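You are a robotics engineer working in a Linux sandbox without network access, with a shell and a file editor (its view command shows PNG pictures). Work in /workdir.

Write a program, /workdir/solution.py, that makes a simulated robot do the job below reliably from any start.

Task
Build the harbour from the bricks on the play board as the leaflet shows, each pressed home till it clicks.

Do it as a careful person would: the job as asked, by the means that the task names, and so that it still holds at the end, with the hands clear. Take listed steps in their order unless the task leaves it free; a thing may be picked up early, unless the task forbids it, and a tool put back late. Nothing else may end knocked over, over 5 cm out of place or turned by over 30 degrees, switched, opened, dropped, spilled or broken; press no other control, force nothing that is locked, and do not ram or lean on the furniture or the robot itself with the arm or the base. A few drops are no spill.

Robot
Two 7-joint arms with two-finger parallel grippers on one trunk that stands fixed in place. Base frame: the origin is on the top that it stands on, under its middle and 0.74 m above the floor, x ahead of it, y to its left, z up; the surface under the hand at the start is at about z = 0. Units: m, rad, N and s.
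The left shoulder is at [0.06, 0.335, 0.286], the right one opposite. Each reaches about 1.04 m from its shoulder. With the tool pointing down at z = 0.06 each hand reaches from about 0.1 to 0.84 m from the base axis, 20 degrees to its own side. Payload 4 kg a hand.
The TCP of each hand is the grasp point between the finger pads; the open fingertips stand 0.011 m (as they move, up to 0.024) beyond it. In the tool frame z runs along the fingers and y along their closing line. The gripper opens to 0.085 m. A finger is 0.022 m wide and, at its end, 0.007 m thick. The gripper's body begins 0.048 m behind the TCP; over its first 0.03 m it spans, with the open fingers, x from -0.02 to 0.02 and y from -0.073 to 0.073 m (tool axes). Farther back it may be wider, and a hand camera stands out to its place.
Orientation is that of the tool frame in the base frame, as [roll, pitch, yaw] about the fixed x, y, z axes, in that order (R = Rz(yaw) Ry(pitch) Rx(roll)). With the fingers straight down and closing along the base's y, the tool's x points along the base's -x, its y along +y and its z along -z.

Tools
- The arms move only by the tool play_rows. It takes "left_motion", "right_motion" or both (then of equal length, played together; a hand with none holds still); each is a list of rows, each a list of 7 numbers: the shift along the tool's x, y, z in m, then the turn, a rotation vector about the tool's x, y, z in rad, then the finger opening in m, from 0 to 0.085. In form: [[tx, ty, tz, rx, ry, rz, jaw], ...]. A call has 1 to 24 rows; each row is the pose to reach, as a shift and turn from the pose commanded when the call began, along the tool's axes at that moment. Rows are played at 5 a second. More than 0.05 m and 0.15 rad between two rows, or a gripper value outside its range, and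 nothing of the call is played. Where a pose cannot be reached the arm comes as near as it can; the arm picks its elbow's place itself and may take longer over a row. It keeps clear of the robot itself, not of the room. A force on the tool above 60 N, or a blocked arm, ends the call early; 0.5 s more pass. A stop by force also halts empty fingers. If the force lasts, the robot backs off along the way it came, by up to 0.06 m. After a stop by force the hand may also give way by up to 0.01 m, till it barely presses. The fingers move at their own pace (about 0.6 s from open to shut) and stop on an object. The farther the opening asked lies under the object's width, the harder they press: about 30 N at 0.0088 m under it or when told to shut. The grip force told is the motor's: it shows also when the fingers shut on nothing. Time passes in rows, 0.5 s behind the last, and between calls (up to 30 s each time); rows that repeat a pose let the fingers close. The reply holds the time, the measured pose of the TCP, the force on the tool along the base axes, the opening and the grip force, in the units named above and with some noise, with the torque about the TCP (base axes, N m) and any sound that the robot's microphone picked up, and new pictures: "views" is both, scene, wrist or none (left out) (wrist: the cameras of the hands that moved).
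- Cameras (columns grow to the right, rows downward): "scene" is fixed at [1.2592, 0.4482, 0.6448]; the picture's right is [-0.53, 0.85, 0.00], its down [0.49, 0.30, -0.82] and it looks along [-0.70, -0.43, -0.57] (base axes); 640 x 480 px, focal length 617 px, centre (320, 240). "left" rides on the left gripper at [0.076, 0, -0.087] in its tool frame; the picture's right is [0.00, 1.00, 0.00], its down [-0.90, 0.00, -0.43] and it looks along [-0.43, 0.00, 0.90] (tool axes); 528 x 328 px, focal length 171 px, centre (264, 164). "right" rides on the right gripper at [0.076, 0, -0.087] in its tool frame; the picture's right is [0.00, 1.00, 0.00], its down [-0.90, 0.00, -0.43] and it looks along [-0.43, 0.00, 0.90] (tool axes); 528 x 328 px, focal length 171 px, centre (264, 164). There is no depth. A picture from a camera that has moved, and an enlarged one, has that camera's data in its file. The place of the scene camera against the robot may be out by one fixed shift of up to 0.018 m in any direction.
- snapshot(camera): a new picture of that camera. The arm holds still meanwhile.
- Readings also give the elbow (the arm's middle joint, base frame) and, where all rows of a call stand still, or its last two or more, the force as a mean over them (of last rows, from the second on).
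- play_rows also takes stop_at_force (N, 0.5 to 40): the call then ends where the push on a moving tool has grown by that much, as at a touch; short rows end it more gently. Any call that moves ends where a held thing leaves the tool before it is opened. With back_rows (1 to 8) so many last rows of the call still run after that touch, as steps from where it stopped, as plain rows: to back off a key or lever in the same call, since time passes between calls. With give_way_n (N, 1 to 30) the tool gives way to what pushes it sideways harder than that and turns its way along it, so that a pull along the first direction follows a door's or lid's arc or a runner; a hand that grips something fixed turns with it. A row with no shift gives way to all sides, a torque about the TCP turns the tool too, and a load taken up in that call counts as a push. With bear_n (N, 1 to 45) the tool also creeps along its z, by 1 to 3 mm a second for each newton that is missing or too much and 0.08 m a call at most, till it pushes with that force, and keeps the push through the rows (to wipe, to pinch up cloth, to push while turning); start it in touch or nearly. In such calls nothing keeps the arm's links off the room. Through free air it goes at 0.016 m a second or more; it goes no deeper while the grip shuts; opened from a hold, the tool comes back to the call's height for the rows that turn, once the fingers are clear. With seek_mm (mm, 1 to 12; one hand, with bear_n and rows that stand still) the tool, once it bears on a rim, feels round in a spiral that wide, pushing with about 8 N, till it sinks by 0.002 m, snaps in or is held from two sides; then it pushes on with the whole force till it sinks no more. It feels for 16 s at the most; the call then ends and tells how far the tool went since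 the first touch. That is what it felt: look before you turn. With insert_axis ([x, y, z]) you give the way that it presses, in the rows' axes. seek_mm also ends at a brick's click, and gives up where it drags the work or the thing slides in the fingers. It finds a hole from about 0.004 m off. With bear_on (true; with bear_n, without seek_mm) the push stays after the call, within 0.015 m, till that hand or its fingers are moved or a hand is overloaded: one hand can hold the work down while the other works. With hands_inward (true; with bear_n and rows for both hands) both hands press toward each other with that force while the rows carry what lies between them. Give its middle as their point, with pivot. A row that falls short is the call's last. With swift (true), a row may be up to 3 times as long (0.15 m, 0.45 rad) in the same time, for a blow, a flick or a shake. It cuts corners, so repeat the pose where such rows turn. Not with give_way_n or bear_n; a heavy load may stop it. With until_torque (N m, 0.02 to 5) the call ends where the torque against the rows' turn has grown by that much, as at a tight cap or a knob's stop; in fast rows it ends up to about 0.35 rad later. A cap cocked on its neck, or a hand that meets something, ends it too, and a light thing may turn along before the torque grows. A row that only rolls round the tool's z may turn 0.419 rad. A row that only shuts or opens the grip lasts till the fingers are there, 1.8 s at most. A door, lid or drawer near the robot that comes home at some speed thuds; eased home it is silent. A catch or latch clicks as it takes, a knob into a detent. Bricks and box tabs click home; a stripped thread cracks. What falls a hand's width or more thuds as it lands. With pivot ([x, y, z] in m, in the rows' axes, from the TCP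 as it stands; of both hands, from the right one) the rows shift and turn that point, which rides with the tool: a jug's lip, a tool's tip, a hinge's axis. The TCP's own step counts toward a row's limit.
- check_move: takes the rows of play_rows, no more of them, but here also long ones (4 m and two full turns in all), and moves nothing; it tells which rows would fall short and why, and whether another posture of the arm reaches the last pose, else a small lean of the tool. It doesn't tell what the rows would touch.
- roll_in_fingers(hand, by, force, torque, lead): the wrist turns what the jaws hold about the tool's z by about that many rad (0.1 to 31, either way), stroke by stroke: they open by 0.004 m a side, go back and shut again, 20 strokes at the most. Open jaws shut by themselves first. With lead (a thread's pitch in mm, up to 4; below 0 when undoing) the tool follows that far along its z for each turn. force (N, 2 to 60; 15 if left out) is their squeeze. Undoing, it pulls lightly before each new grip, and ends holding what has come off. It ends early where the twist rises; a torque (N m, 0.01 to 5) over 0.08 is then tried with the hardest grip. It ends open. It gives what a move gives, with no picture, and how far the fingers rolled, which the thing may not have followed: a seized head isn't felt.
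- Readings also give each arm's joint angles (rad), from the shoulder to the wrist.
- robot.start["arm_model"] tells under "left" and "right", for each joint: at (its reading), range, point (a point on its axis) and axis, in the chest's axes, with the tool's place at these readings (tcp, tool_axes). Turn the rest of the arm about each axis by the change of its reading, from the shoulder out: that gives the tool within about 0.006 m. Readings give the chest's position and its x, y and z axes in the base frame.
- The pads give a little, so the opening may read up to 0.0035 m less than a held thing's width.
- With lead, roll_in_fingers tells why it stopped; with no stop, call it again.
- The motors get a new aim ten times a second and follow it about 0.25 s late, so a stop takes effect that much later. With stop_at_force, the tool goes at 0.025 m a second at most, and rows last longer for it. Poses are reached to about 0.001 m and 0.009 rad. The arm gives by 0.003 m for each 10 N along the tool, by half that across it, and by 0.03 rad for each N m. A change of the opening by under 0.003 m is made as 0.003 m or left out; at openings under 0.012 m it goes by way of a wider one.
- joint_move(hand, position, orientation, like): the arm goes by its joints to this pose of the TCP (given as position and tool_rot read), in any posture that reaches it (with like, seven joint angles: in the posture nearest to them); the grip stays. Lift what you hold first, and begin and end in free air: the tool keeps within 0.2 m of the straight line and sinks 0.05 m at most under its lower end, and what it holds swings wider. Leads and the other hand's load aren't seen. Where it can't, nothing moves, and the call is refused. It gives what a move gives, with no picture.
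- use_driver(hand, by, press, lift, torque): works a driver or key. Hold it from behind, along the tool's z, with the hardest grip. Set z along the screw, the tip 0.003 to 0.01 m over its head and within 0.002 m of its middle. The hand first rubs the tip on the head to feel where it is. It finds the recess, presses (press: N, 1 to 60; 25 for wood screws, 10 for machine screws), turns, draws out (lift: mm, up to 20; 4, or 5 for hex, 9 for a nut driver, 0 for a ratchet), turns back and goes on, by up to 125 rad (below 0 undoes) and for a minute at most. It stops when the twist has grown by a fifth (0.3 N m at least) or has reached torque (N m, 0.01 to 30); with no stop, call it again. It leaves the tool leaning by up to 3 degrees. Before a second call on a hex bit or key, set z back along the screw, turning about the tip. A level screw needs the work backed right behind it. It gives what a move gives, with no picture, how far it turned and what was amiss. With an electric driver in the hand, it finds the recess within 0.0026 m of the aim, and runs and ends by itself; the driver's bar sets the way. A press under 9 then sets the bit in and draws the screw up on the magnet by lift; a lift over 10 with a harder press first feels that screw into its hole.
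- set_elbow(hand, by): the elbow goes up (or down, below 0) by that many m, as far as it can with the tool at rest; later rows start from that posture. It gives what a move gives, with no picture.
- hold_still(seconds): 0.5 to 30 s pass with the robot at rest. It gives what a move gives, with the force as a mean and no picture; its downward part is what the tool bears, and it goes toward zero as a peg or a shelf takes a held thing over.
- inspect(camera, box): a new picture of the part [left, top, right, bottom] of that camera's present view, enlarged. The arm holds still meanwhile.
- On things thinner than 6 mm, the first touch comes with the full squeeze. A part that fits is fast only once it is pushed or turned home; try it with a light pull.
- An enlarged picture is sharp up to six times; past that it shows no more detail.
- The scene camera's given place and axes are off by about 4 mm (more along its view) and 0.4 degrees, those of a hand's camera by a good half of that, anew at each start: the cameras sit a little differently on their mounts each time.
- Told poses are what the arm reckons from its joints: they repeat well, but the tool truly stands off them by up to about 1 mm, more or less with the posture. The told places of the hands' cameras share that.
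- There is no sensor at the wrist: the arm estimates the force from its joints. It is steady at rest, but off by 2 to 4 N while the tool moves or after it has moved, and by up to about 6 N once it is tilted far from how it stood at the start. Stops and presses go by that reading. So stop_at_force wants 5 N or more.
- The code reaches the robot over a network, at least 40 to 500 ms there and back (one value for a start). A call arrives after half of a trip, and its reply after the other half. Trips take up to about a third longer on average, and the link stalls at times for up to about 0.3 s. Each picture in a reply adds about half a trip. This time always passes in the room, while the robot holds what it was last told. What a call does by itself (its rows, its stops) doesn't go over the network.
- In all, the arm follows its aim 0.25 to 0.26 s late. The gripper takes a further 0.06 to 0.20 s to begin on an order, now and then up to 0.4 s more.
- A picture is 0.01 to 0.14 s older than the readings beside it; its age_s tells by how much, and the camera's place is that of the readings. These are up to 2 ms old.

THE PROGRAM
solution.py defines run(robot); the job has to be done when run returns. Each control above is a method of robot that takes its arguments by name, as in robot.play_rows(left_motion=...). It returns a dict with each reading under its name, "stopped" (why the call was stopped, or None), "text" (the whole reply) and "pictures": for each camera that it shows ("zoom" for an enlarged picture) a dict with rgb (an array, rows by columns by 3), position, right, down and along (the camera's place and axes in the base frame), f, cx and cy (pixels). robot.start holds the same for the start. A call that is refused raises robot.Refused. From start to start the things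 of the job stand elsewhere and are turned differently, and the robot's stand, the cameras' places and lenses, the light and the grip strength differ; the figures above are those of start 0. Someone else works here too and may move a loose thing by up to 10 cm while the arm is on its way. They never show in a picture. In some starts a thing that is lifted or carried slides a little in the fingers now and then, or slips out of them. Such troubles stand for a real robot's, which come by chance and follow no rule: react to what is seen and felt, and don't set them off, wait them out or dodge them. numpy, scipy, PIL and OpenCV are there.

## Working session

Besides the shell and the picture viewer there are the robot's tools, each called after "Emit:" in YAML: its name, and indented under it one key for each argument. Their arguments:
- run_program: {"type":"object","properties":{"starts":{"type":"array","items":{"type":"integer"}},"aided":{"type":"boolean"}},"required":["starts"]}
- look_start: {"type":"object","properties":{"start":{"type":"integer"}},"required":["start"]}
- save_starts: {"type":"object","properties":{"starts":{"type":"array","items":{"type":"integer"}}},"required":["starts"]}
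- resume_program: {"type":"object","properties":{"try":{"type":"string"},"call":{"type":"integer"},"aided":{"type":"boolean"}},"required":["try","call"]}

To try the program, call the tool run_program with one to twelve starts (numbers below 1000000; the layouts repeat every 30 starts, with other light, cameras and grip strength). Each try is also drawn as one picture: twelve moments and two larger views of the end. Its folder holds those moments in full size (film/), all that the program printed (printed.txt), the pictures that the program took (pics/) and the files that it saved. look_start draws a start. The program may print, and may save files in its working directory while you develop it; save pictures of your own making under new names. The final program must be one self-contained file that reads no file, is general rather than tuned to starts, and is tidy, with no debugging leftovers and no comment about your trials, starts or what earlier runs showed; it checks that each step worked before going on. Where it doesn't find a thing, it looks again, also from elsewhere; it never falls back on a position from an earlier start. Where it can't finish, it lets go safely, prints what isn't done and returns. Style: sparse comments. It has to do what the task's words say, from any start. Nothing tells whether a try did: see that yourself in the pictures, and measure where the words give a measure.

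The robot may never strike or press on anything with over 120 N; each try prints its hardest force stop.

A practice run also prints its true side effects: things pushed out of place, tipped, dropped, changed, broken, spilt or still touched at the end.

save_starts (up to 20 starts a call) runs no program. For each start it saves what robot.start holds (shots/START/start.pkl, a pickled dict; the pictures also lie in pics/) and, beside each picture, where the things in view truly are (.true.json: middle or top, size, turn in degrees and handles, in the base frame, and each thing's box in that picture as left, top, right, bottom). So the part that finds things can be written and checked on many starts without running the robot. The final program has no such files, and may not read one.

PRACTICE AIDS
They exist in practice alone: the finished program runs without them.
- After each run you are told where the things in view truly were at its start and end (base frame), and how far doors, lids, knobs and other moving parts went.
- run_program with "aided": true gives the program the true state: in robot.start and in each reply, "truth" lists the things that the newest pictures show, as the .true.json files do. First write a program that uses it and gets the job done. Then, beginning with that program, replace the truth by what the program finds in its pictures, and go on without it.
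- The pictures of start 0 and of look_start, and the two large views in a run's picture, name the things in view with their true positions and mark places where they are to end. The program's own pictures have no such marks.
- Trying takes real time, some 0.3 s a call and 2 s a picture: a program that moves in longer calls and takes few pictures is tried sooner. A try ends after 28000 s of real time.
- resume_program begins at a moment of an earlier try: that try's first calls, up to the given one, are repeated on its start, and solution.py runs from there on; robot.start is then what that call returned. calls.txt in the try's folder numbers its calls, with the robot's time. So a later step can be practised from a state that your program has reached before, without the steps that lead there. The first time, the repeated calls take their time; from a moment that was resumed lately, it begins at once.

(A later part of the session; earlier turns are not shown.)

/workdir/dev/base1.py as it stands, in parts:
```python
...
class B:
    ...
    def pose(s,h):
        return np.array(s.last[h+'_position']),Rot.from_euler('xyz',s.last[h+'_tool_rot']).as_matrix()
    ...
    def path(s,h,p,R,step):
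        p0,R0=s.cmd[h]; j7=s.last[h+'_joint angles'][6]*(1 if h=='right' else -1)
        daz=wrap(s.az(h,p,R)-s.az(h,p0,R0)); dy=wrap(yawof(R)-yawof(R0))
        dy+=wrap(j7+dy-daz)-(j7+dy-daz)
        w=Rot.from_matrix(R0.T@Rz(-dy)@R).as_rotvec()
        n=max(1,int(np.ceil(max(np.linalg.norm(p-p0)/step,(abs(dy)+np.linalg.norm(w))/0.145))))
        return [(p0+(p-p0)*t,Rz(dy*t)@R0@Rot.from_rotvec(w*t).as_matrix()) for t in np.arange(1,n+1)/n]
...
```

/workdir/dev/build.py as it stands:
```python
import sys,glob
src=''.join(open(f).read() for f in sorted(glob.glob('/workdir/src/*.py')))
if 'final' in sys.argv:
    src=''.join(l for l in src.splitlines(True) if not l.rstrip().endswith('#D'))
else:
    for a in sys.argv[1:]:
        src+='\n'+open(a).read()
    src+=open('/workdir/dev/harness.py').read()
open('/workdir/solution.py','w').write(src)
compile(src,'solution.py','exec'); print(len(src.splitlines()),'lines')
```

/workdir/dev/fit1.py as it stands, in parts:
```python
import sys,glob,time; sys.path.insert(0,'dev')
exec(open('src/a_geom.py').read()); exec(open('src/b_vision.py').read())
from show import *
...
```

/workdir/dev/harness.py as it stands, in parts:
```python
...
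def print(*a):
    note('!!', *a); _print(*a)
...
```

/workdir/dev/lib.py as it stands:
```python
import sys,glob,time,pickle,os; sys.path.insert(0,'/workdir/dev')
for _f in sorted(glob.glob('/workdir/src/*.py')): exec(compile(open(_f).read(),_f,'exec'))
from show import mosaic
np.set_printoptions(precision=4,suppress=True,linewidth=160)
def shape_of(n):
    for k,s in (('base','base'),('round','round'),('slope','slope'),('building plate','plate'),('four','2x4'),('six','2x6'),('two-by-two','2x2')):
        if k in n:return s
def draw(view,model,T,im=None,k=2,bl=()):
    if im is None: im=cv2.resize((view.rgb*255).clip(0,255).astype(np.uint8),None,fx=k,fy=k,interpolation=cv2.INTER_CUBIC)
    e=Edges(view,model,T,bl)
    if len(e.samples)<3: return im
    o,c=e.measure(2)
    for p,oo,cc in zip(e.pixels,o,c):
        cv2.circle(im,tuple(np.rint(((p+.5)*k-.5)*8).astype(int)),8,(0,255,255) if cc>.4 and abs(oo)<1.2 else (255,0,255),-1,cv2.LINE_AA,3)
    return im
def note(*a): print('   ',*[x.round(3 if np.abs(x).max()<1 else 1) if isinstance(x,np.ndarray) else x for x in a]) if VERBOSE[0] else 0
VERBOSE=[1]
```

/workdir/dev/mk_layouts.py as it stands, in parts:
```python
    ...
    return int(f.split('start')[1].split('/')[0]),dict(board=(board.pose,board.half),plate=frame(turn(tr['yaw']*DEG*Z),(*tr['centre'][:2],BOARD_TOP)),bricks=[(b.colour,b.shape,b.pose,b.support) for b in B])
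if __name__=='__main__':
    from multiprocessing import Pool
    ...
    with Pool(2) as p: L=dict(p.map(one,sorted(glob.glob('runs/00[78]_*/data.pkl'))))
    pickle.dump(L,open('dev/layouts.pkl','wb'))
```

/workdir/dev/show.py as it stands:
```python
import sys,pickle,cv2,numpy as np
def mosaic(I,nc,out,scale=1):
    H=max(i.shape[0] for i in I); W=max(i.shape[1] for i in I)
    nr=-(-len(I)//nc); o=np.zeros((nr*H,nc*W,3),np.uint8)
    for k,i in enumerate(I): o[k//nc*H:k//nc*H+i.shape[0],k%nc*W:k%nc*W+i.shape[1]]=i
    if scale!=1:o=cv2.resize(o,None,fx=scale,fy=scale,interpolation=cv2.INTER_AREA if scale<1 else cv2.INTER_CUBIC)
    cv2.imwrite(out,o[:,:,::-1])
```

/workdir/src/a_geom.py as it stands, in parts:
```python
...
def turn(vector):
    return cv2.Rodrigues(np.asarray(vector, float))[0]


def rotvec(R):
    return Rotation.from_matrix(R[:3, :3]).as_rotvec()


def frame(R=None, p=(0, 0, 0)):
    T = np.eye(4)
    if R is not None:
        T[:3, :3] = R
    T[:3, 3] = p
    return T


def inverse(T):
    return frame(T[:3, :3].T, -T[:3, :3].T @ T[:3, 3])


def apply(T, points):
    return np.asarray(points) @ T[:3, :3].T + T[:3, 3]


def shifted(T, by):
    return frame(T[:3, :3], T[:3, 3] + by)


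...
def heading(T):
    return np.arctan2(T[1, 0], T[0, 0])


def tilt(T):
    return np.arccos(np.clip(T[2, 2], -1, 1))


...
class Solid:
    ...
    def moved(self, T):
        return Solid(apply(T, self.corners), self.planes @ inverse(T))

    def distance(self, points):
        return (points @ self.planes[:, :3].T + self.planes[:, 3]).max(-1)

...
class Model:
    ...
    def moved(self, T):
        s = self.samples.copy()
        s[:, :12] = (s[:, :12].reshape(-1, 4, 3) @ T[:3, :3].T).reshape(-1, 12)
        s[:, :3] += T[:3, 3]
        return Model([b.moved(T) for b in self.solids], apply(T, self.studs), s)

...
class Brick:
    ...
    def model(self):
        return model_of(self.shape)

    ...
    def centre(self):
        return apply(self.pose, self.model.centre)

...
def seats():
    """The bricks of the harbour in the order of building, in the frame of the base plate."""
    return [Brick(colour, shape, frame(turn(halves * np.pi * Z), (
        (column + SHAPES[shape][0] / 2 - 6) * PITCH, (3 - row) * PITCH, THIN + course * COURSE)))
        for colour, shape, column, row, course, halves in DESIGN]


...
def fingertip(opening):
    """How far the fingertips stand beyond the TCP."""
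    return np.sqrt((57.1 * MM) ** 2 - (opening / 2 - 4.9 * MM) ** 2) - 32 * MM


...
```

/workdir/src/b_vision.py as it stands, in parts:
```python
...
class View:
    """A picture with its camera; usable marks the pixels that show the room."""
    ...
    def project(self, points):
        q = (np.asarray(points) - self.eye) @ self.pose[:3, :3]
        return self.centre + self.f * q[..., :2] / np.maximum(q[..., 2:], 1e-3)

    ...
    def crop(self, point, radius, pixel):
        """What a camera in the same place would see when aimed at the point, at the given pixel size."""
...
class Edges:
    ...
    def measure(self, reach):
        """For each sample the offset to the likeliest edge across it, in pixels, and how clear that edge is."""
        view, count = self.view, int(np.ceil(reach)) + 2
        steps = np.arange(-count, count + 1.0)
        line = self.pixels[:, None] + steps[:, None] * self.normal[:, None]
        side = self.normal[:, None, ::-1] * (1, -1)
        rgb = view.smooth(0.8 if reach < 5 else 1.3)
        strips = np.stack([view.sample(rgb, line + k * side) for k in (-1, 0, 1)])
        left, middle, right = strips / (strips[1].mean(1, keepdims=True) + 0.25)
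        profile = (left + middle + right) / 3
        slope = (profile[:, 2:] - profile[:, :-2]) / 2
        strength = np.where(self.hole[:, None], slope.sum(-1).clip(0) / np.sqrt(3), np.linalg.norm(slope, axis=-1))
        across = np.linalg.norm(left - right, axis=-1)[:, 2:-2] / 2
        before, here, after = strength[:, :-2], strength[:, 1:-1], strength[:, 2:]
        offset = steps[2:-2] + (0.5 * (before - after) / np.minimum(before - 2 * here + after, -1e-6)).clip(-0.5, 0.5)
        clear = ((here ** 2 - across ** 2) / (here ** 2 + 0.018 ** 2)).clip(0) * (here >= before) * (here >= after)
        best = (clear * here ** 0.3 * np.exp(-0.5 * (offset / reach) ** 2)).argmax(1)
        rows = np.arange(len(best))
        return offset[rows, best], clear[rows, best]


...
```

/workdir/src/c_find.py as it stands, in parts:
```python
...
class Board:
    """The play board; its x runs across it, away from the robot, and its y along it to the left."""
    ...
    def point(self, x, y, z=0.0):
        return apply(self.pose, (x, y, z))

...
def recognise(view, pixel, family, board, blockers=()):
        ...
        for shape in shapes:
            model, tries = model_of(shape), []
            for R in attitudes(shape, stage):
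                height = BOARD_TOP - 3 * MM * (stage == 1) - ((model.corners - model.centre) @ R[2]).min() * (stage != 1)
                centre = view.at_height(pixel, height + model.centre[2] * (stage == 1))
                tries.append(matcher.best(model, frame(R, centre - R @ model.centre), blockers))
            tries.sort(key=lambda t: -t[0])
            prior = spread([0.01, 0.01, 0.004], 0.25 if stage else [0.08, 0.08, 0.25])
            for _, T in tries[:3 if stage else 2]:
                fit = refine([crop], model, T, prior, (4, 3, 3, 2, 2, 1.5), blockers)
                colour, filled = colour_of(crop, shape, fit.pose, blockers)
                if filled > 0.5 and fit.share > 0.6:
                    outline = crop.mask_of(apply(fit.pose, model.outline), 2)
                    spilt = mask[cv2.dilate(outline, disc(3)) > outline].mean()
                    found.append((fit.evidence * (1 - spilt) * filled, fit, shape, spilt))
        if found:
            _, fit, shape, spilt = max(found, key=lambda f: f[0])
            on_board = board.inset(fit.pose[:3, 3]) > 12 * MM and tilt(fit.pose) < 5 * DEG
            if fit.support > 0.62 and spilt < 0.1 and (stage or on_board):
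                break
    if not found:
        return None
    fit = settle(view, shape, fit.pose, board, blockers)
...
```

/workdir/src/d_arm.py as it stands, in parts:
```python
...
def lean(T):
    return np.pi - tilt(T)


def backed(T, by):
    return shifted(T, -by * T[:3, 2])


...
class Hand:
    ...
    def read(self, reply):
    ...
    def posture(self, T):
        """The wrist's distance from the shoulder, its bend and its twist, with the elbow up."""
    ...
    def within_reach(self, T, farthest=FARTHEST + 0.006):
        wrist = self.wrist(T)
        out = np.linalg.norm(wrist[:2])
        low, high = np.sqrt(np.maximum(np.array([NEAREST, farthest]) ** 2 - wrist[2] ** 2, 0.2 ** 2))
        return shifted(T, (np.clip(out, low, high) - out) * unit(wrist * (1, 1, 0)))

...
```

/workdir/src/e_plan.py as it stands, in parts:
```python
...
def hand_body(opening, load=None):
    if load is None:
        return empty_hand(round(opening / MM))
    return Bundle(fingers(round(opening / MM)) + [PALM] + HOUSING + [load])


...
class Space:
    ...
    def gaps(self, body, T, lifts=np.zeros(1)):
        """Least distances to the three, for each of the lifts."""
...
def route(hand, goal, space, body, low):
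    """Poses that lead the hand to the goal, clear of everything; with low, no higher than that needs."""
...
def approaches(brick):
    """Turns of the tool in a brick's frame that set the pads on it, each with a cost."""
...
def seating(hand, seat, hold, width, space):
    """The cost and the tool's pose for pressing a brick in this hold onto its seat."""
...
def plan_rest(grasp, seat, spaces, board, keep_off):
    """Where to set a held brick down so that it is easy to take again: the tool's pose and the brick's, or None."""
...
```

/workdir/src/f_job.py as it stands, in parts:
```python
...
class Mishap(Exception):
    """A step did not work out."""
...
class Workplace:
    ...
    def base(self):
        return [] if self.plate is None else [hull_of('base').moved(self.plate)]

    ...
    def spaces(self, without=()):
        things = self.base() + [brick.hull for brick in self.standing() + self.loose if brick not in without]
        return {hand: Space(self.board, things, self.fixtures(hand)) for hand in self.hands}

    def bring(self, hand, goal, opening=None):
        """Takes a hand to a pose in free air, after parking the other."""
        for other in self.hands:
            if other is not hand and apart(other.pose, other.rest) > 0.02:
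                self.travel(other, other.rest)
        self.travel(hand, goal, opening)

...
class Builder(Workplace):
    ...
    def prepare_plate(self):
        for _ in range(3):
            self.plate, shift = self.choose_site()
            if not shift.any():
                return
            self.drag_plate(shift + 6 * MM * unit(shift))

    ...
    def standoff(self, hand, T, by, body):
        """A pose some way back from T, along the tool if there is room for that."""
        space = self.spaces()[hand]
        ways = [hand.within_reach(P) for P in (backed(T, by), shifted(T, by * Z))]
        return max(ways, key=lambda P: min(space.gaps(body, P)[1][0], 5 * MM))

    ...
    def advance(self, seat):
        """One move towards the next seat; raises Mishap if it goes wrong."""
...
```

```bash
cd /workdir && cat > dev/t_plan.py <<'EOF'
from lib import *
from collections import Counter
import json
L=pickle.load(open('dev/layouts.pkl','rb'))
class R: pass
class Sim(Builder):
    def travel(s,hand,goal,opening=None):
        load = s.held.load if s.held and s.held.hand is hand else None
        hand.jaw = hand.jaw if opening is None else opening
        body=hand_body(max(hand.opening,hand.jaw),load); sp=s.spaces()[hand]
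        rows=route(hand,goal,sp,body,load is not None); s.rows+=len(rows)
        prev=hand.pose
        for T in rows:
            d=inverse(prev)@T; assert np.linalg.norm(d[:3,3])<.05 and np.linalg.norm(rotvec(d))<.15,(d)
            prev=T
        G=np.array([np.ravel(sp.gaps(body,T)) for T in rows]).min(0)/MM
        if G[0]<3 or G[1]<-4 or G[2]<3: s.ev.append(f'tight{G.round(0)}')
        P=np.array([hand.posture(T) for T in rows])
        if P[:,0].max()>.73 or P[:,0].min()<.25: s.ev.append(f'reach{P[:,0].min():.3f}-{P[:,0].max():.3f}')
        s.put(hand,goal); hand.opening=hand.jaw
    def put(s,hand,T):
        hand.pose=T; hand.joints=hand.joints.copy(); hand.joints[6]=hand.sense*hand.posture(T)[2]
    def take(s,g):
        s.bring(g.hand,s.standoff(g.hand,g.tool,.085,hand_body(g.opening)),g.opening)
        s.loose.remove(g.brick); s.held=g; g.hand.opening=g.hand.jaw=g.width
        s.put(g.hand,g.hand.within_reach(shifted(backed(g.tool,.015),.02*Z))); s.takes+=1
        if g.cost>5: s.ev.append(f'{g.brick}:{g.cost:.0f}')
        return True
    def place(s,seat):
        g=s.held; c,T=seating(g.hand,seat.moved(s.plate),g.hold,g.width,s.spaces()[g.hand])
        if T is None: return False
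        s.travel(g.hand,shifted(T,HOVER*Z)); s.held=None; s.done+=1; s.put(g.hand,shifted(T,.045*Z)); return True
    def set_down(s,seat=None,keep_off=()):
        g=s.held; r=plan_rest(g,seat,s.spaces(),s.board,keep_off)
        if r is None: s.held=None; raise Mishap('no rest')
        T,g.brick.pose=r; s.travel(g.hand,g.hand.within_reach(shifted(T,.05*Z))); s.held=None; s.loose.append(g.brick); s.ev.append('down' if seat else f'clear {g.brick}')
    def drag_plate(s,shift):
        s.ev.append(f'drag {np.linalg.norm(shift):.3f}'); s.plate=shifted(s.plate,shift)
    def search(s,*a): raise Mishap('missing')
def one(k):
    r=R(); r.start=pickle.load(open(f'shots/{k}/start.pkl','rb')); s=Sim(r); s.ev=[]; s.rows=s.takes=0; VERBOSE[0]=len(sys.argv)==2
    s.board=Board(np.eye(3)); s.board.pose,s.board.half=L[k]['board']; s.plate=L[k]['plate']
    B=sorted((Brick(*b) for b in L[k]['bricks']),key=lambda b:-b.support); want=Counter(d[:2] for d in DESIGN)
    for b in B:
        if want[b.colour,b.shape]>0: want[b.colour,b.shape]-=1; s.loose.append(b)
    rng=np.random.default_rng(0)
    for kind,n in want.items():
        while n:
            b=Brick(*kind,frame(turn(rng.uniform(0,7)*Z),s.board.point(*(rng.uniform(-1,1,2)*(s.board.half-.04)),BOARD_TOP)))
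            if min(h.distance(b.centre-6*MM*Z) for h in s.base()+[o.hull for o in s.loose])>b.model.radius+.02: s.loose.append(b); n-=1
    for h in s.hands: s.put(h,h.rest)
    t0=time.time(); s.last_seen=np.zeros(3); worst=0
    try:
        s.prepare_plate(); s.ev.append(f'site {time.time()-t0:.1f}s')
        while s.done<20:
            d=s.done
            for _ in range(8):
                t1=time.time(); s.advance(s.seats[d]); worst=max(worst,time.time()-t1)
                if s.done>d: break
            else: raise Mishap('loop')
    except Mishap as m: s.ev.append(f'FAIL {s.done} {m}')
    return f'{k}: {time.time()-t0:.0f}s worst {worst:.1f} takes {s.takes} rows {s.rows} '+', '.join(s.ev)
if __name__=='__main__':
    from multiprocessing import Pool
    with Pool(2) as p:
        for r in p.imap(one,[int(a) for a in sys.argv[1:]] or sorted(L)): print(r,flush=True)
EOF
export OMP_NUM_THREADS=1; time python3 dev/t_plan.py
```

```text
0: 8s worst 0.9 takes 21 rows 611 site 1.9s, grey 2x4:15, down
1: 9s worst 1.0 takes 22 rows 705 site 1.9s, black round:21, down, black round:11, down
2: 10s worst 1.0 takes 24 rows 713 site 1.9s, red 2x4:14, down, black slope:16, down, black round:21, down, black round:12, down
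3: 14s worst 3.6 takes 23 rows 718 site 3.6s, red 2x4:22, down, red 2x4:11, down, black slope:8, white round:15, down
4: 10s worst 0.9 takes 23 rows 732 site 2.0s, grey 2x4:14, down, black round:21, down, black round:11, down
5: 28s worst 5.2 takes 25 rows 676 site 5.0s, green slope:14, down, yellow 2x2:14, down, green round:12, down, white 2x2:14, down, tight[ 39. -19.  70.], white slope:15, down
6: 11s worst 1.0 takes 14 rows 204 site 4.5s, grey 2x4:7, yellow 2x2:11, clear yellow 2x2, orange 2x6:12, clear orange 2x6, yellow 2x2:10, clear yellow 2x2, yellow 2x2:10, clear yellow 2x2, yellow 2x2:10, clear yellow 2x2, yellow 2x2:10, clear yellow 2x2, yellow 2x2:10, clear yellow 2x2, yellow 2x2:10, clear yellow 2x2, FAIL 6 loop
8: 15s worst 0.7 takes 22 rows 623 drag 0.036, site 8.7s, green slope:12, down, yellow 2x2:14, down
11: 12s worst 2.6 takes 22 rows 762 site 2.3s, red round:12, down, yellow 2x2:17, down
12: 8s worst 0.7 takes 21 rows 644 site 2.3s, red 2x4:14, down
16: 49s worst 21.9 takes 23 rows 634 site 3.9s, grey 2x4:16, down, white round:12, down, tight[ 77. -17. 101.], tight[ 11. -86.  35.], white slope:14, down
20: 6s worst 0.5 takes 10 rows 76 site 1.9s, yellow 2x2:11, clear yellow 2x2, black round:10, clear black round, black round:10, clear black round, black round:10, clear black round, black round:10, clear black round, black round:10, clear black round, black round:10, clear black round, black round:10, clear black round, FAIL 2 loop
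24: 13s worst 1.3 takes 22 rows 797 site 4.1s, grey 2x4:16, down, white 2x2:15, down
26: 9s worst 0.9 takes 22 rows 700 site 2.1s, yellow 2x2:16, down, red plate:13, down
27: 14s worst 0.9 takes 22 rows 755 drag 0.036, site 7.2s, red 2x4:5, green slope:15, down, green slope:18, down
real	1m52.016s
user	3m36.783s
sys	0m0.384s
```

```bash
cd /workdir && cat > dev/q.py <<'EOF'
from lib import *
L=pickle.load(open('dev/layouts.pkl','rb'))
for k in sorted(L):
    bd=Board(np.eye(3)); bd.pose,bd.half=L[k]['board']
    print(k,'board',bd.pose[:2,3],round(heading(bd.pose)/DEG),'plate',L[k]['plate'][:2,3],round(heading(L[k]['plate'])/DEG))
    for b in L[k]['bricks']:
        b=Brick(*b); d=min(np.linalg.norm(b.centre[:2]-[.06,y]) for y in(.335,-.335))
        if tilt(b.pose)>35*DEG or d<.29 or d>.715 : print('     ',b,b.centre,'tilt',round(tilt(b.pose)/DEG),'s',round(b.support,2),'d',round(d,3),'in board',apply(inverse(bd.pose),b.centre)[:2])
EOF
python3 dev/q.py
```

```text
0 board [ 0.5542 -0.0007] 0 plate [0.537 0.02 ] -23
1 board [ 0.5488 -0.0491] 1 plate [ 0.544 -0.069] -178
      white round [0.596  0.3931 0.0284] tilt 88 s 0.58 d 0.539 in board [0.056  0.4412]
      black round [ 0.6056 -0.3469  0.0201] tilt 179 s 0.81 d 0.546 in board [ 0.0509 -0.2989]
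2 board [0.5553 0.001 ] 0 plate [0.536 0.048] 170
      black round [ 0.6689 -0.3402  0.0183] tilt 179 s 0.78 d 0.609 in board [ 0.1124 -0.3416]
3 board [ 0.554 -0.051] 0 plate [ 0.633 -0.042] -11
      red 2x4 [0.6275 0.3349 0.0179] tilt 175 s 0.68 d 0.567 in board [0.0735 0.3859]
4 board [ 0.507 -0.001] 0 plate [ 0.476 -0.023] 110
      black round [ 0.5578 -0.3483  0.0185] tilt 179 s 0.79 d 0.498 in board [ 0.0508 -0.3473]
5 board [0.3915 0.3215] 45 plate [0.468 0.385] -40
      white slope [0.1919 0.4396 0.0186] tilt 0 s 0.62 d 0.168 in board [-0.0577  0.2246]
      white round [0.2435 0.4702 0.0186] tilt 0 s 0.71 d 0.228 in board [0.0005 0.2098]
      yellow 2x2 [0.1254 0.4707 0.0186] tilt 0 s 0.73 d 0.151 in board [-0.0827  0.2936]
      grey 2x4 [0.2127 0.5768 0.0186] tilt 0 s 0.83 d 0.286 in board [0.054  0.3069]
6 board [0.3898 0.393 ] 45 plate [0.431 0.431] 45
      white slope [0.2277 0.4551 0.0186] tilt 0 s 0.61 d 0.206 in board [-0.0706  0.1587]
      white 2x2 [0.1832 0.5304 0.0186] tilt 0 s 0.7 d 0.231 in board [-0.0487  0.2433]
      orange 2x6 [0.1089 0.5834 0.0186] tilt 0 s 0.84 d 0.253 in board [-0.0638  0.3333]
      red plate [0.7644 0.2043 0.0076] tilt 17 s 0.8 d 0.716 in board [ 0.1312 -0.3983]
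8 board [ 0.5543 -0.0512] 0 plate [ 0.647 -0.04 ] 11
11 board [ 0.5532 -0.001 ] 0 plate [ 0.604 -0.044] -145
      green round [ 0.6683 -0.3536  0.0241] tilt 87 s 0.53 d 0.609 in board [ 0.1164 -0.3522]
12 board [ 0.5556 -0.0001] 0 plate [ 0.571 -0.064] 15
      white slope [0.3441 0.2132 0.0292] tilt 88 s 0.55 d 0.309 in board [-0.2127  0.2121]
16 board [0.3904 0.3227] 45 plate [0.453 0.305] 56
      yellow 2x2 [0.1801 0.4217 0.0186] tilt 0 s 0.85 d 0.148 in board [-0.0791  0.2186]
      white slope [0.2279 0.3854 0.0186] tilt 0 s 0.78 d 0.175 in board [-0.0708  0.1591]
      white 2x2 [0.2643 0.4576 0.0186] tilt 0 s 0.88 d 0.238 in board [0.0059 0.1846]
      white round [0.1341 0.5074 0.0186] tilt 0 s 0.82 d 0.188 in board [-0.0512  0.3118]
      grey 2x4 [0.207  0.4966 0.0186] tilt 0 s 0.83 d 0.218 in board [-0.0072  0.2527]
      grey 2x4 [0.1108 0.586  0.0186] tilt 0 s 0.87 d 0.256 in board [-0.0122  0.3839]
20 board [0.3939 0.3907] 45 plate [0.396 0.383] -164
      yellow 2x2 [0.2223 0.4812 0.0186] tilt 0 s 0.81 d 0.218 in board [-0.0579  0.1852]
      grey 2x4 [0.1921 0.2872 0.0306] tilt 83 s 0.69 d 0.14 in board [-0.2161  0.0688]
      black slope [0.1645 0.5168 0.0186] tilt 0 s 0.83 d 0.21 in board [-0.0739  0.2512]
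      red 2x4 [0.1064 0.5942 0.0186] tilt 0 s 0.83 d 0.263 in board [-0.0606  0.347 ]
24 board [ 0.5568 -0.0007] 0 plate [0.631 0.015] -112
26 board [ 0.554 -0.001] 0 plate [0.607 0.002] -34
27 board [ 0.5547 -0.0021] 0 plate [0.638 0.001] -15
      green slope [ 0.743  -0.238   0.0232] tilt 89 s 0.55 d 0.69 in board [ 0.1892 -0.2352]
```

```bash
cd /workdir && export OMP_NUM_THREADS=1; python3 - <<'EOF'
import sys; sys.path.insert(0,'dev')
from lib import *
import json
L=pickle.load(open('dev/layouts.pkl','rb'))
bd=Board(np.eye(3)); bd.pose,bd.half=L[6]['board']
for b in L[6]['bricks']:
    b=Brick(*b); print(b,b.centre,round(tilt(b.pose)/DEG),round(heading(inverse(bd.pose)@b.pose)/DEG),apply(inverse(bd.pose),b.centre)[:2],round(b.support,2))
s=pickle.load(open('shots/6/start.pkl','rb')); print(s['arm_model']['left']['range'])
for k in (1,11,3):
    for t in json.load(open(glob.glob(f'shots/{k}/pics/*scene.true.json')[0]))['things']:
        if t['tilt']>3: print(k,t['name'],t['centre'],t['tilt'])
EOF
python3 - <<'EOF'
import cv2,numpy as np
I=[cv2.imread(f'/workdir/v/f_{k}.png') for k in (1,3,11)]
cv2.imwrite('/workdir/v/a.png',np.vstack(I))
EOF
```

```text
white slope [0.2277 0.4551 0.0186] 0 -90 [-0.0706  0.1587] 0.61
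black slope [0.2886 0.5567 0.0186] 0 159 [0.0443 0.1873] 0.79
white 2x2 [0.1832 0.5304 0.0186] 0 -29 [-0.0487  0.2433] 0.7
yellow 2x2 [0.2016 0.6464 0.0186] 0 39 [0.0464 0.3123] 0.81
grey 2x4 [0.334  0.6345 0.0186] 0 32 [0.1315 0.2102] 0.88
white round [0.2993 0.7129 0.0186] 0 30 [0.1624 0.2901] 0.79
orange 2x6 [0.1089 0.5834 0.0186] 0 -50 [-0.0638  0.3333] 0.84
red 2x4 [0.1223 0.6979 0.0139] 10 -40 [0.0268 0.4048] 0.81
grey 2x4 [0.2391 0.7546 0.0186] 0 -17 [0.1494 0.3622] 0.91
black slope [0.5091 0.2251 0.0186] 0 -59 [-0.0345 -0.203 ] 0.79
red round [0.5989 0.3689 0.0186] 0 27 [ 0.1307 -0.165 ] 0.82
red 2x4 [0.5771 0.0908 0.0186] 0 -45 [-0.0816 -0.346 ] 0.81
yellow 2x4 [0.5211 0.151  0.0186] 0 9 [-0.0785 -0.2639] 0.88
green slope [0.6304 0.1431 0.0186] 0 90 [-0.0068 -0.3468] 0.81
green round [0.6598 0.2119 0.0186] 0 -21 [ 0.0626 -0.319 ] 0.82
grey 2x4 [0.575  0.1932 0.0186] 0 89 [-0.0105 -0.2722] 0.79
white round [0.6032 0.2501 0.0186] 0 -13 [ 0.0497 -0.2519] 0.72
green slope [0.6817 0.2819 0.0186] 0 -47 [ 0.1276 -0.285 ] 0.88
black round [0.7057 0.154  0.0122] 22 12 [ 0.0541 -0.3924] 0.76
red plate [0.7644 0.2043 0.0076] 17 -14 [ 0.1312 -0.3983] 0.8
[[-3.05433, 3.05433], [-2.19911, 2.19911], [-3.05433, 3.05433], [0.03491, 2.53073], [-3.05433, 3.05433], [-2.04204, 2.04204], [-3.05433, 3.05433]]
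1 red round brick [0.594, -0.441, 0.016] 18
11 red two-by-four brick [0.708, 0.399, 0.018] 14
11 red round brick [0.721, -0.208, 0.017] 27
11 green two-by-two sloped brick [0.518, -0.398, 0.017] 19
11 yellow two-by-two brick [0.562, 0.391, 0.019] 22
3 red two-by-four brick [0.629, 0.341, 0.02] 14
3 white round brick [0.501, 0.337, 0.017] 27
3 red round brick [0.535, -0.444, 0.016] 18
3 green two-by-two sloped brick [0.689, -0.448, 0.017] 17
```

View /workdir/v/a.png

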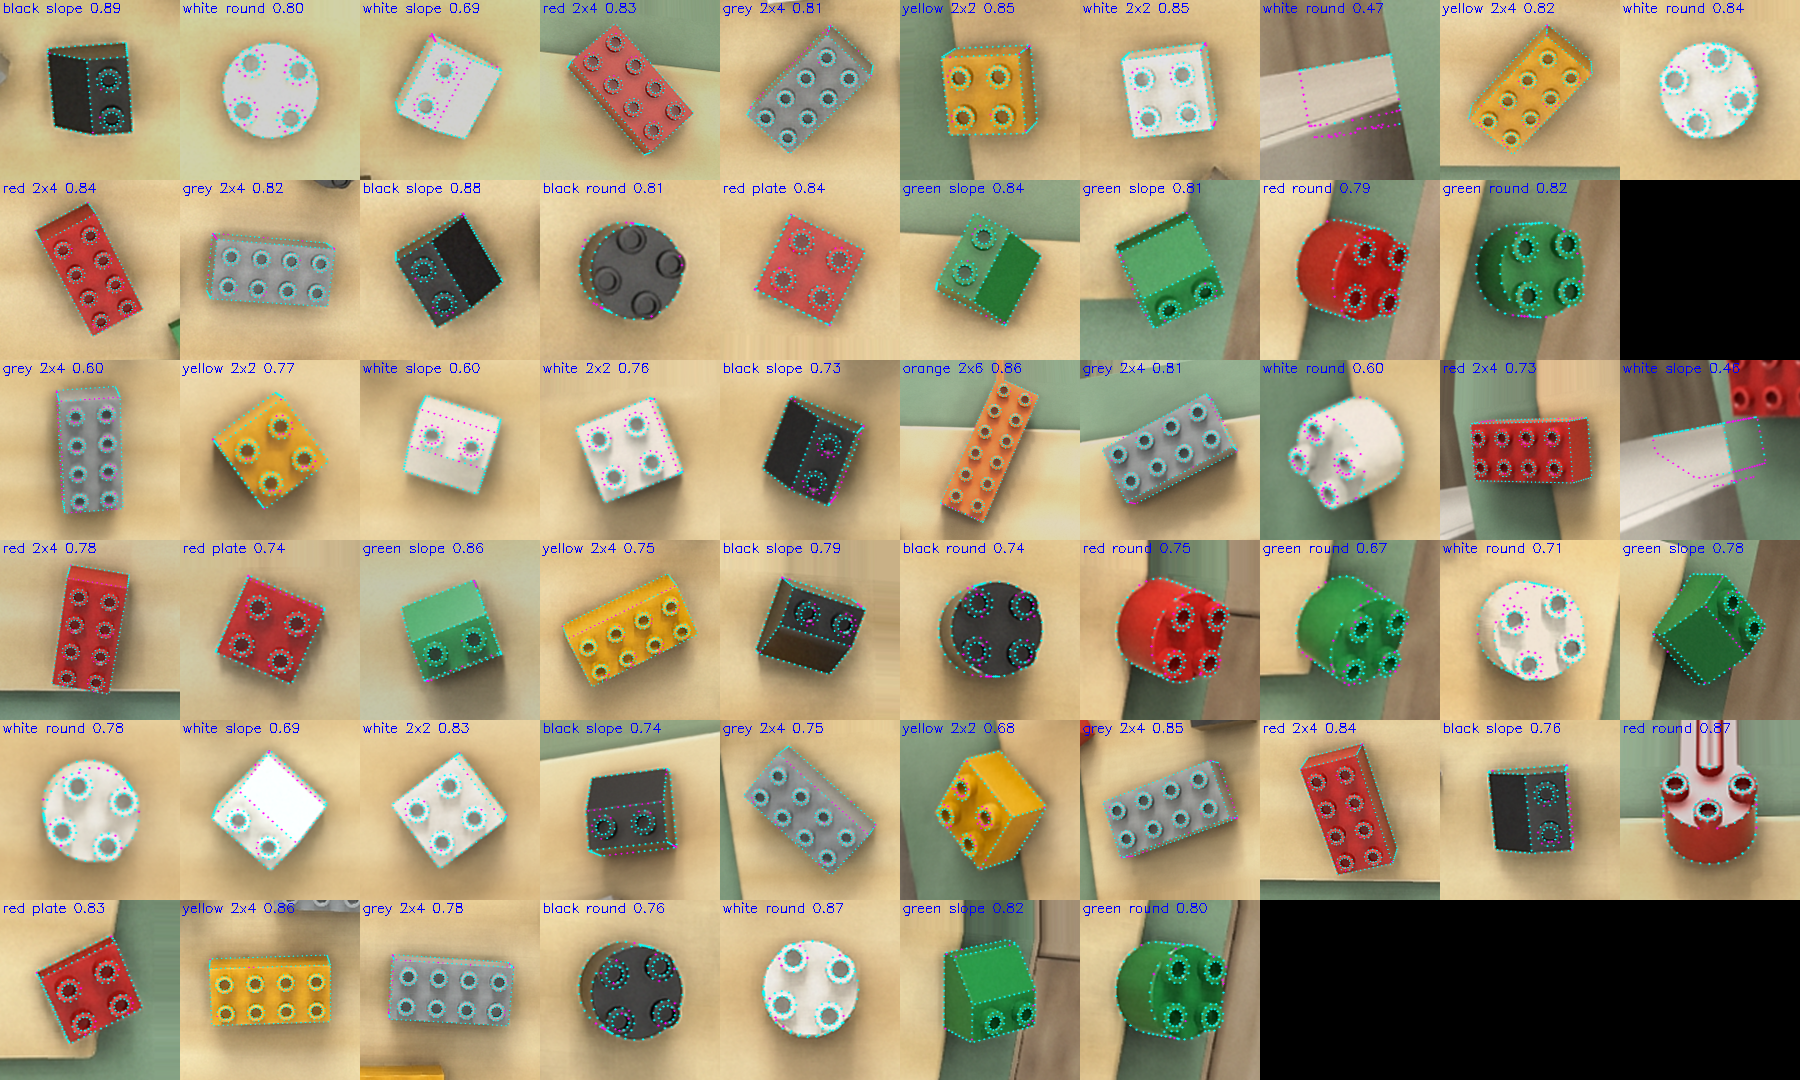

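```bash
cd /workdir && export OMP_NUM_THREADS=1; cat > dev/q.py <<'EOF'
from t_plan import *
k=6
r=R(); r.start=pickle.load(open(f'shots/{k}/start.pkl','rb')); s=Sim(r)
s.board=Board(np.eye(3)); s.board.pose,s.board.half=L[k]['board']; s.plate=L[k]['plate']; print(s.board.half)
b=Brick(*L[k]['bricks'][7]); h=s.hands[0]; sp=s.spaces()[h]
for cost,Rr,sq in approaches(b):
    w=np.ptp(b.model.outline@Rr[:,1])
    if w>.05 or not sq: continue
    out=[]
    for slide in (0,22,-22):
        T=b.pose@frame(Rr,b.model.centre+Rr@(slide*MM,0,-fingertip(w)))
        out.append((np.ravel(sp.gaps(hand_body(w+.008),T))[1:]/MM).round())
    print(round(lean(Rr)/DEG),round(lean(T)/DEG),T[:3,2].round(2),np.round(h.posture(T),2),out)
EOF
python3 dev/q.py; ls runs/008_start6/film | head -20
```

```text
[0.1662 0.3859]
0 10 [ 0.12 -0.13 -0.98] [0.42 0.65 1.56] [array([-75.,   9.]), array([-89.,   7.]), array([-60.,  10.])]
8 8 [-0.02 -0.14 -0.99] [0.43 0.68 1.84] [array([-63.,   8.]), array([-76.,  11.]), array([-48.,   7.])]
8 16 [ 0.26 -0.11 -0.96] [0.41 0.66 1.28] [array([-85.,   8.]), array([-98.,   3.]), array([-71.,  11.])]
16 12 [-0.16 -0.14 -0.98] [0.44 0.74 2.07] [array([-50.,   7.]), array([-64.,  13.]), array([-35.,   3.])]
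16 24 [ 0.39 -0.1  -0.92] [0.41 0.71 1.03] [array([-93.,   7.]), array([-106.,   -1.]), array([-80.,  12.])]
26 21 [-0.33 -0.15 -0.93] [0.46 0.86 2.29] [array([-37.,   5.]), array([-51.,  15.]), array([-26.,  -3.])]
26 33 [ 0.54 -0.08 -0.84] [0.41 0.81 0.77] [array([-101.,    5.]), array([-112.,   -7.]), array([-89.,  14.])]
36 31 [-0.49 -0.15 -0.86] [0.48 1.   2.44] [array([-22.,   3.]), array([-36.,  16.]), array([-9., -8.])]
36 43 [ 0.68 -0.06 -0.73] [0.42 0.94 0.59] [array([-126.,    4.]), array([-141.,  -11.]), array([-113.,   16.])]
46 40 [-0.63 -0.14 -0.76] [0.51 1.15 2.55] [array([-7.,  1.]), array([-19.,  18.]), array([  6., -13.])]
46 53 [ 0.8  -0.03 -0.61] [0.43 1.08 0.45] [array([-151.,   -2.]), array([-158.,  -20.]), array([-138.,   15.])]
56 50 [-0.75 -0.14 -0.64] [0.53 1.3  2.62] [array([-0., -0.]), array([-12.,  19.]), array([ 11., -17.])]
56 63 [ 0.89 -0.01 -0.46] [0.45 1.22 0.35] [array([-160.,  -26.]), array([-165.,  -46.]), array([-156.,   -7.])]
0 10 [ 0.12 -0.13 -0.98] [ 0.41  0.63 -1.67] [array([-52.,   9.]), array([-37.,  10.]), array([-66.,   7.])]
8 16 [ 0.26 -0.11 -0.96] [ 0.41  0.65 -1.95] [array([-63.,   8.]), array([-49.,  11.]), array([-77.,   3.])]
8 8 [-0.02 -0.14 -0.99] [ 0.42  0.66 -1.39] [array([-39.,   8.]), array([-25.,   7.]), array([-54.,  11.])]
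16 24 [ 0.39 -0.1  -0.92] [ 0.41  0.7  -2.2 ] [array([-79.,   7.]), array([-64.,  12.]), array([-92.,  -1.])]
16 12 [-0.16 -0.14 -0.98] [ 0.43  0.73 -1.14] [array([-27.,   7.]), array([-12.,   3.]), array([-42.,  13.])]
26 33 [ 0.54 -0.08 -0.84] [ 0.42  0.8  -2.45] [array([-96.,   5.]), array([-84.,  14.]), array([-107.,   -7.])]
26 21 [-0.33 -0.15 -0.93] [ 0.45  0.85 -0.91] [array([-19.,   5.]), array([-4., -3.]), array([-33.,  15.])]
36 43 [ 0.68 -0.06 -0.73] [ 0.43  0.93 -2.62] [array([-123.,    4.]), array([-113.,   16.]), array([-132.,  -11.])]
36 31 [-0.49 -0.15 -0.86] [ 0.47  0.99 -0.74] [array([-9.,  3.]), array([ 5., -8.]), array([-22.,  16.])]
46 53 [ 0.8  -0.03 -0.61] [ 0.44  1.06 -2.74] [array([-145.,    0.]), array([-138.,   17.]), array([-152.,  -15.])]
46 40 [-0.63 -0.14 -0.76] [ 0.49  1.14 -0.63] [array([-4.,  1.]), array([  9., -13.]), array([-16.,  18.])]
56 63 [ 0.89 -0.01 -0.46] [ 0.46  1.2  -2.83] [array([-160.,   -1.]), array([-156.,   18.]), array([-165.,  -18.])]
56 50 [-0.75 -0.14 -0.64] [ 0.51  1.3  -0.55] [array([-0., -5.]), array([ 11., -21.]), array([-12.,  12.])]
00_0s.png
01_6s.png
02_6s.png
03_11s.png
04_11s.png
05_16s.png
06_16s.png
07_24s.png
08_24s.png
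09_29s.png
10_29s.png
11_30s.png
```

View /workdir/shots/6/pics/000_scene.png

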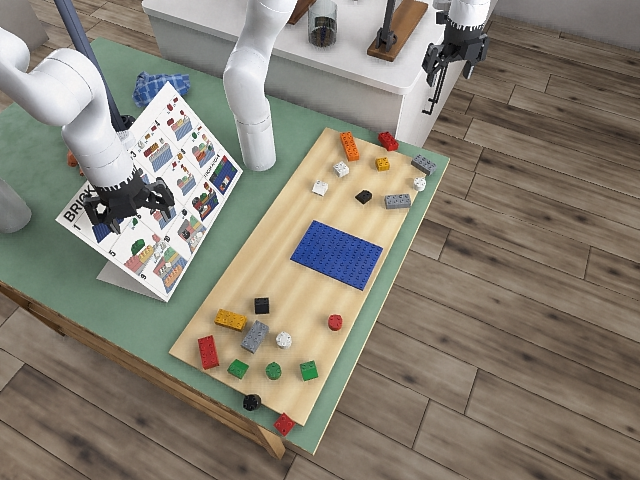

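```bash
cd /workdir && export OMP_NUM_THREADS=1; cat > dev/q.py <<'EOF'
from t_find import *
L=pickle.load(open('dev/layouts.pkl','rb'))
I=[]
for k in (0,1,3,6,11,20):
    D=pickle.load(open(glob.glob(f'runs/00[78]_start{k}/data.pkl')[0],'rb')); bd=Board(np.eye(3)); bd.pose,bd.half=L[k]['board']
    V=[View.of(p['pic']) for p in D['pics'] if p['tag']=='wide']; V=[max(V,key=lambda v:apply(inverse(bd.pose),v.eye)[1]),View.of(D['start']['pictures']['scene'])]
    for v in V:
        c=v.crop(bd.point(0.0,.44,.12),.16,.0009); im=(c.rgb*255).clip(0,255).astype(np.uint8).copy(); y=bd.half[1]+.053
        for z in (.175,0):
            P=c.project([bd.point(-.2,y,z),bd.point(.03,y,z),bd.point(.03,y+.2,z)])
            cv2.polylines(im,[np.rint(P*8).astype(np.int32)],False,(255,0,0) if z else (0,0,255),1,cv2.LINE_AA,3)
        I.append(im)
mosaic(I,4,'v/a.png')
EOF
python3 dev/q.py
```

```text
(no output)
```

View /workdir/v/a.png

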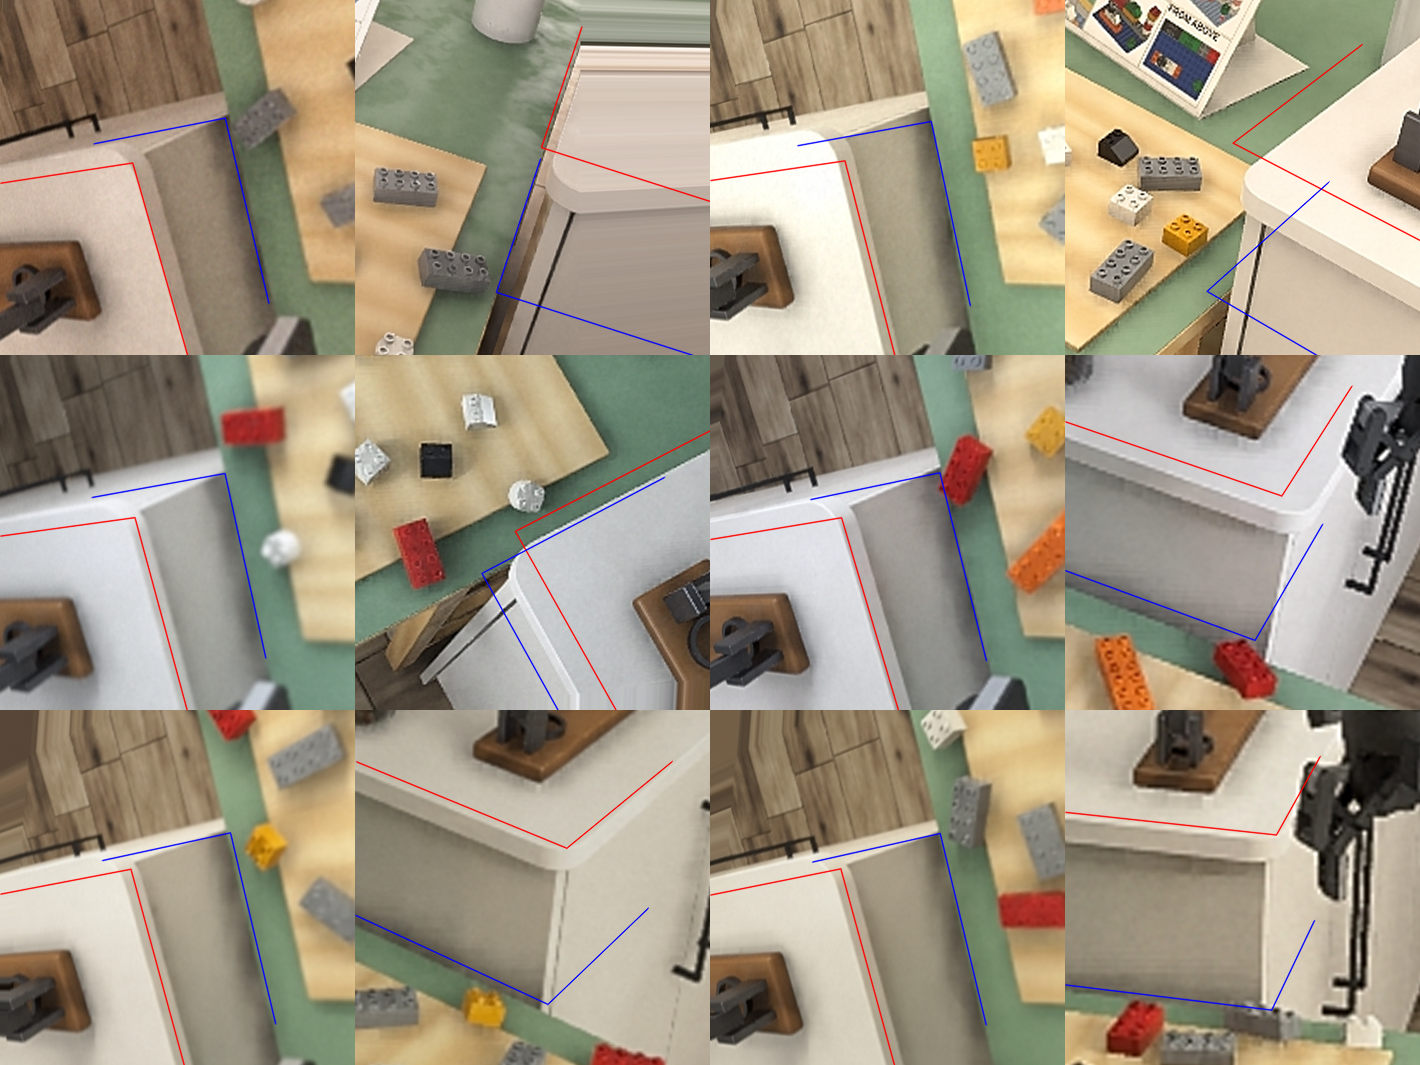

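```bash
cd /workdir && export OMP_NUM_THREADS=1; python3 - <<'EOF'
p='src/b_vision.py'; s=open(p).read()
s=s.replace("""        strength = np.where(self.hole[:, None], slope.sum(-1).clip(0) / np.sqrt(3), np.linalg.norm(slope, axis=-1))
""","""        either = np.linalg.norm(slope, axis=-1)
        # A stud's hole is darker than its rim, except on a black brick.
        black = strips[1].max(-1).mean(1, keepdims=True) < 0.47
        strength = np.where(self.hole[:, None], np.maximum(slope.sum(-1) / np.sqrt(3), 0.75 * black * either), either)
""")
open(p,'w').write(s)
p='src/c_find.py'; s=open(p).read()
s=s.replace("tries[:3 if stage else 2]:","tries[:3 if stage else 6 if shape == 'round' else 2]:")
s=s.replace("found.append((fit.evidence * (1 - spilt) * filled, fit, shape, spilt))","likely = 1 if tilt(fit.pose) < 45 * DEG else 0.7\n                    found.append((fit.evidence * (1 - spilt) * filled * likely, fit, shape, spilt))")
open(p,'w').write(s)
EOF
python3 dev/t_find.py 1 2 3 4 11 | cut -c1-400; python3 dev/build.py
```

```text
008_start1/ 8s missing {('grey', '2x4'): 1, ('orange', '2x6'): 1} extra {('white', 'round'): 1} minsup 0.58 err [-0.5 -1.  -0. ] [0.6 1.  1.5]  rest 3 rest 2
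008_start11 6s missing {('red', '2x4'): 1, ('green', 'slope'): 1, ('orange', '2x6'): 1} extra {('green', 'round'): 1} minsup 0.53 err [ 0.1 -0.7 -0.5] [0.3 0.7 0.8]  
   OFF green two-by-two sloped brick green round [-9.4 -7.8  3.2] yaw 17 tilt 87/0 s 0.53 rest 3 rest 1
008_start2/ 7s missing {} extra {} minsup 0.68 err [-0.   1.6 -0.2] [1.4 0.8 0.2]  rest 1 rest 0
008_start3/ 9s missing {('grey', '2x4'): 1} extra {} minsup 0.60 err [-0.1 -1.4 -0.3] [0.5 0.5 0.5]  
   OFF red two-by-four brick red 2x4 [-1.6 -6.  -4.2] yaw -1 tilt 175/14 s 0.68 
   OFF white round brick white round [-1.  -1.6  0.2] yaw -7 tilt 27/27 s 0.60 rest 1 rest 5
008_start4/ 6s missing {('grey', '2x4'): 1} extra {} minsup 0.52 err [ 1.3 -0.7 -0.6] [0.6 1.  0.8]  
   OFF green two-by-two sloped brick green slope [-14.3  -3.2   0.7] yaw 179 tilt 21/20 s 0.52 rest 2 rest 1
1897 lines
```

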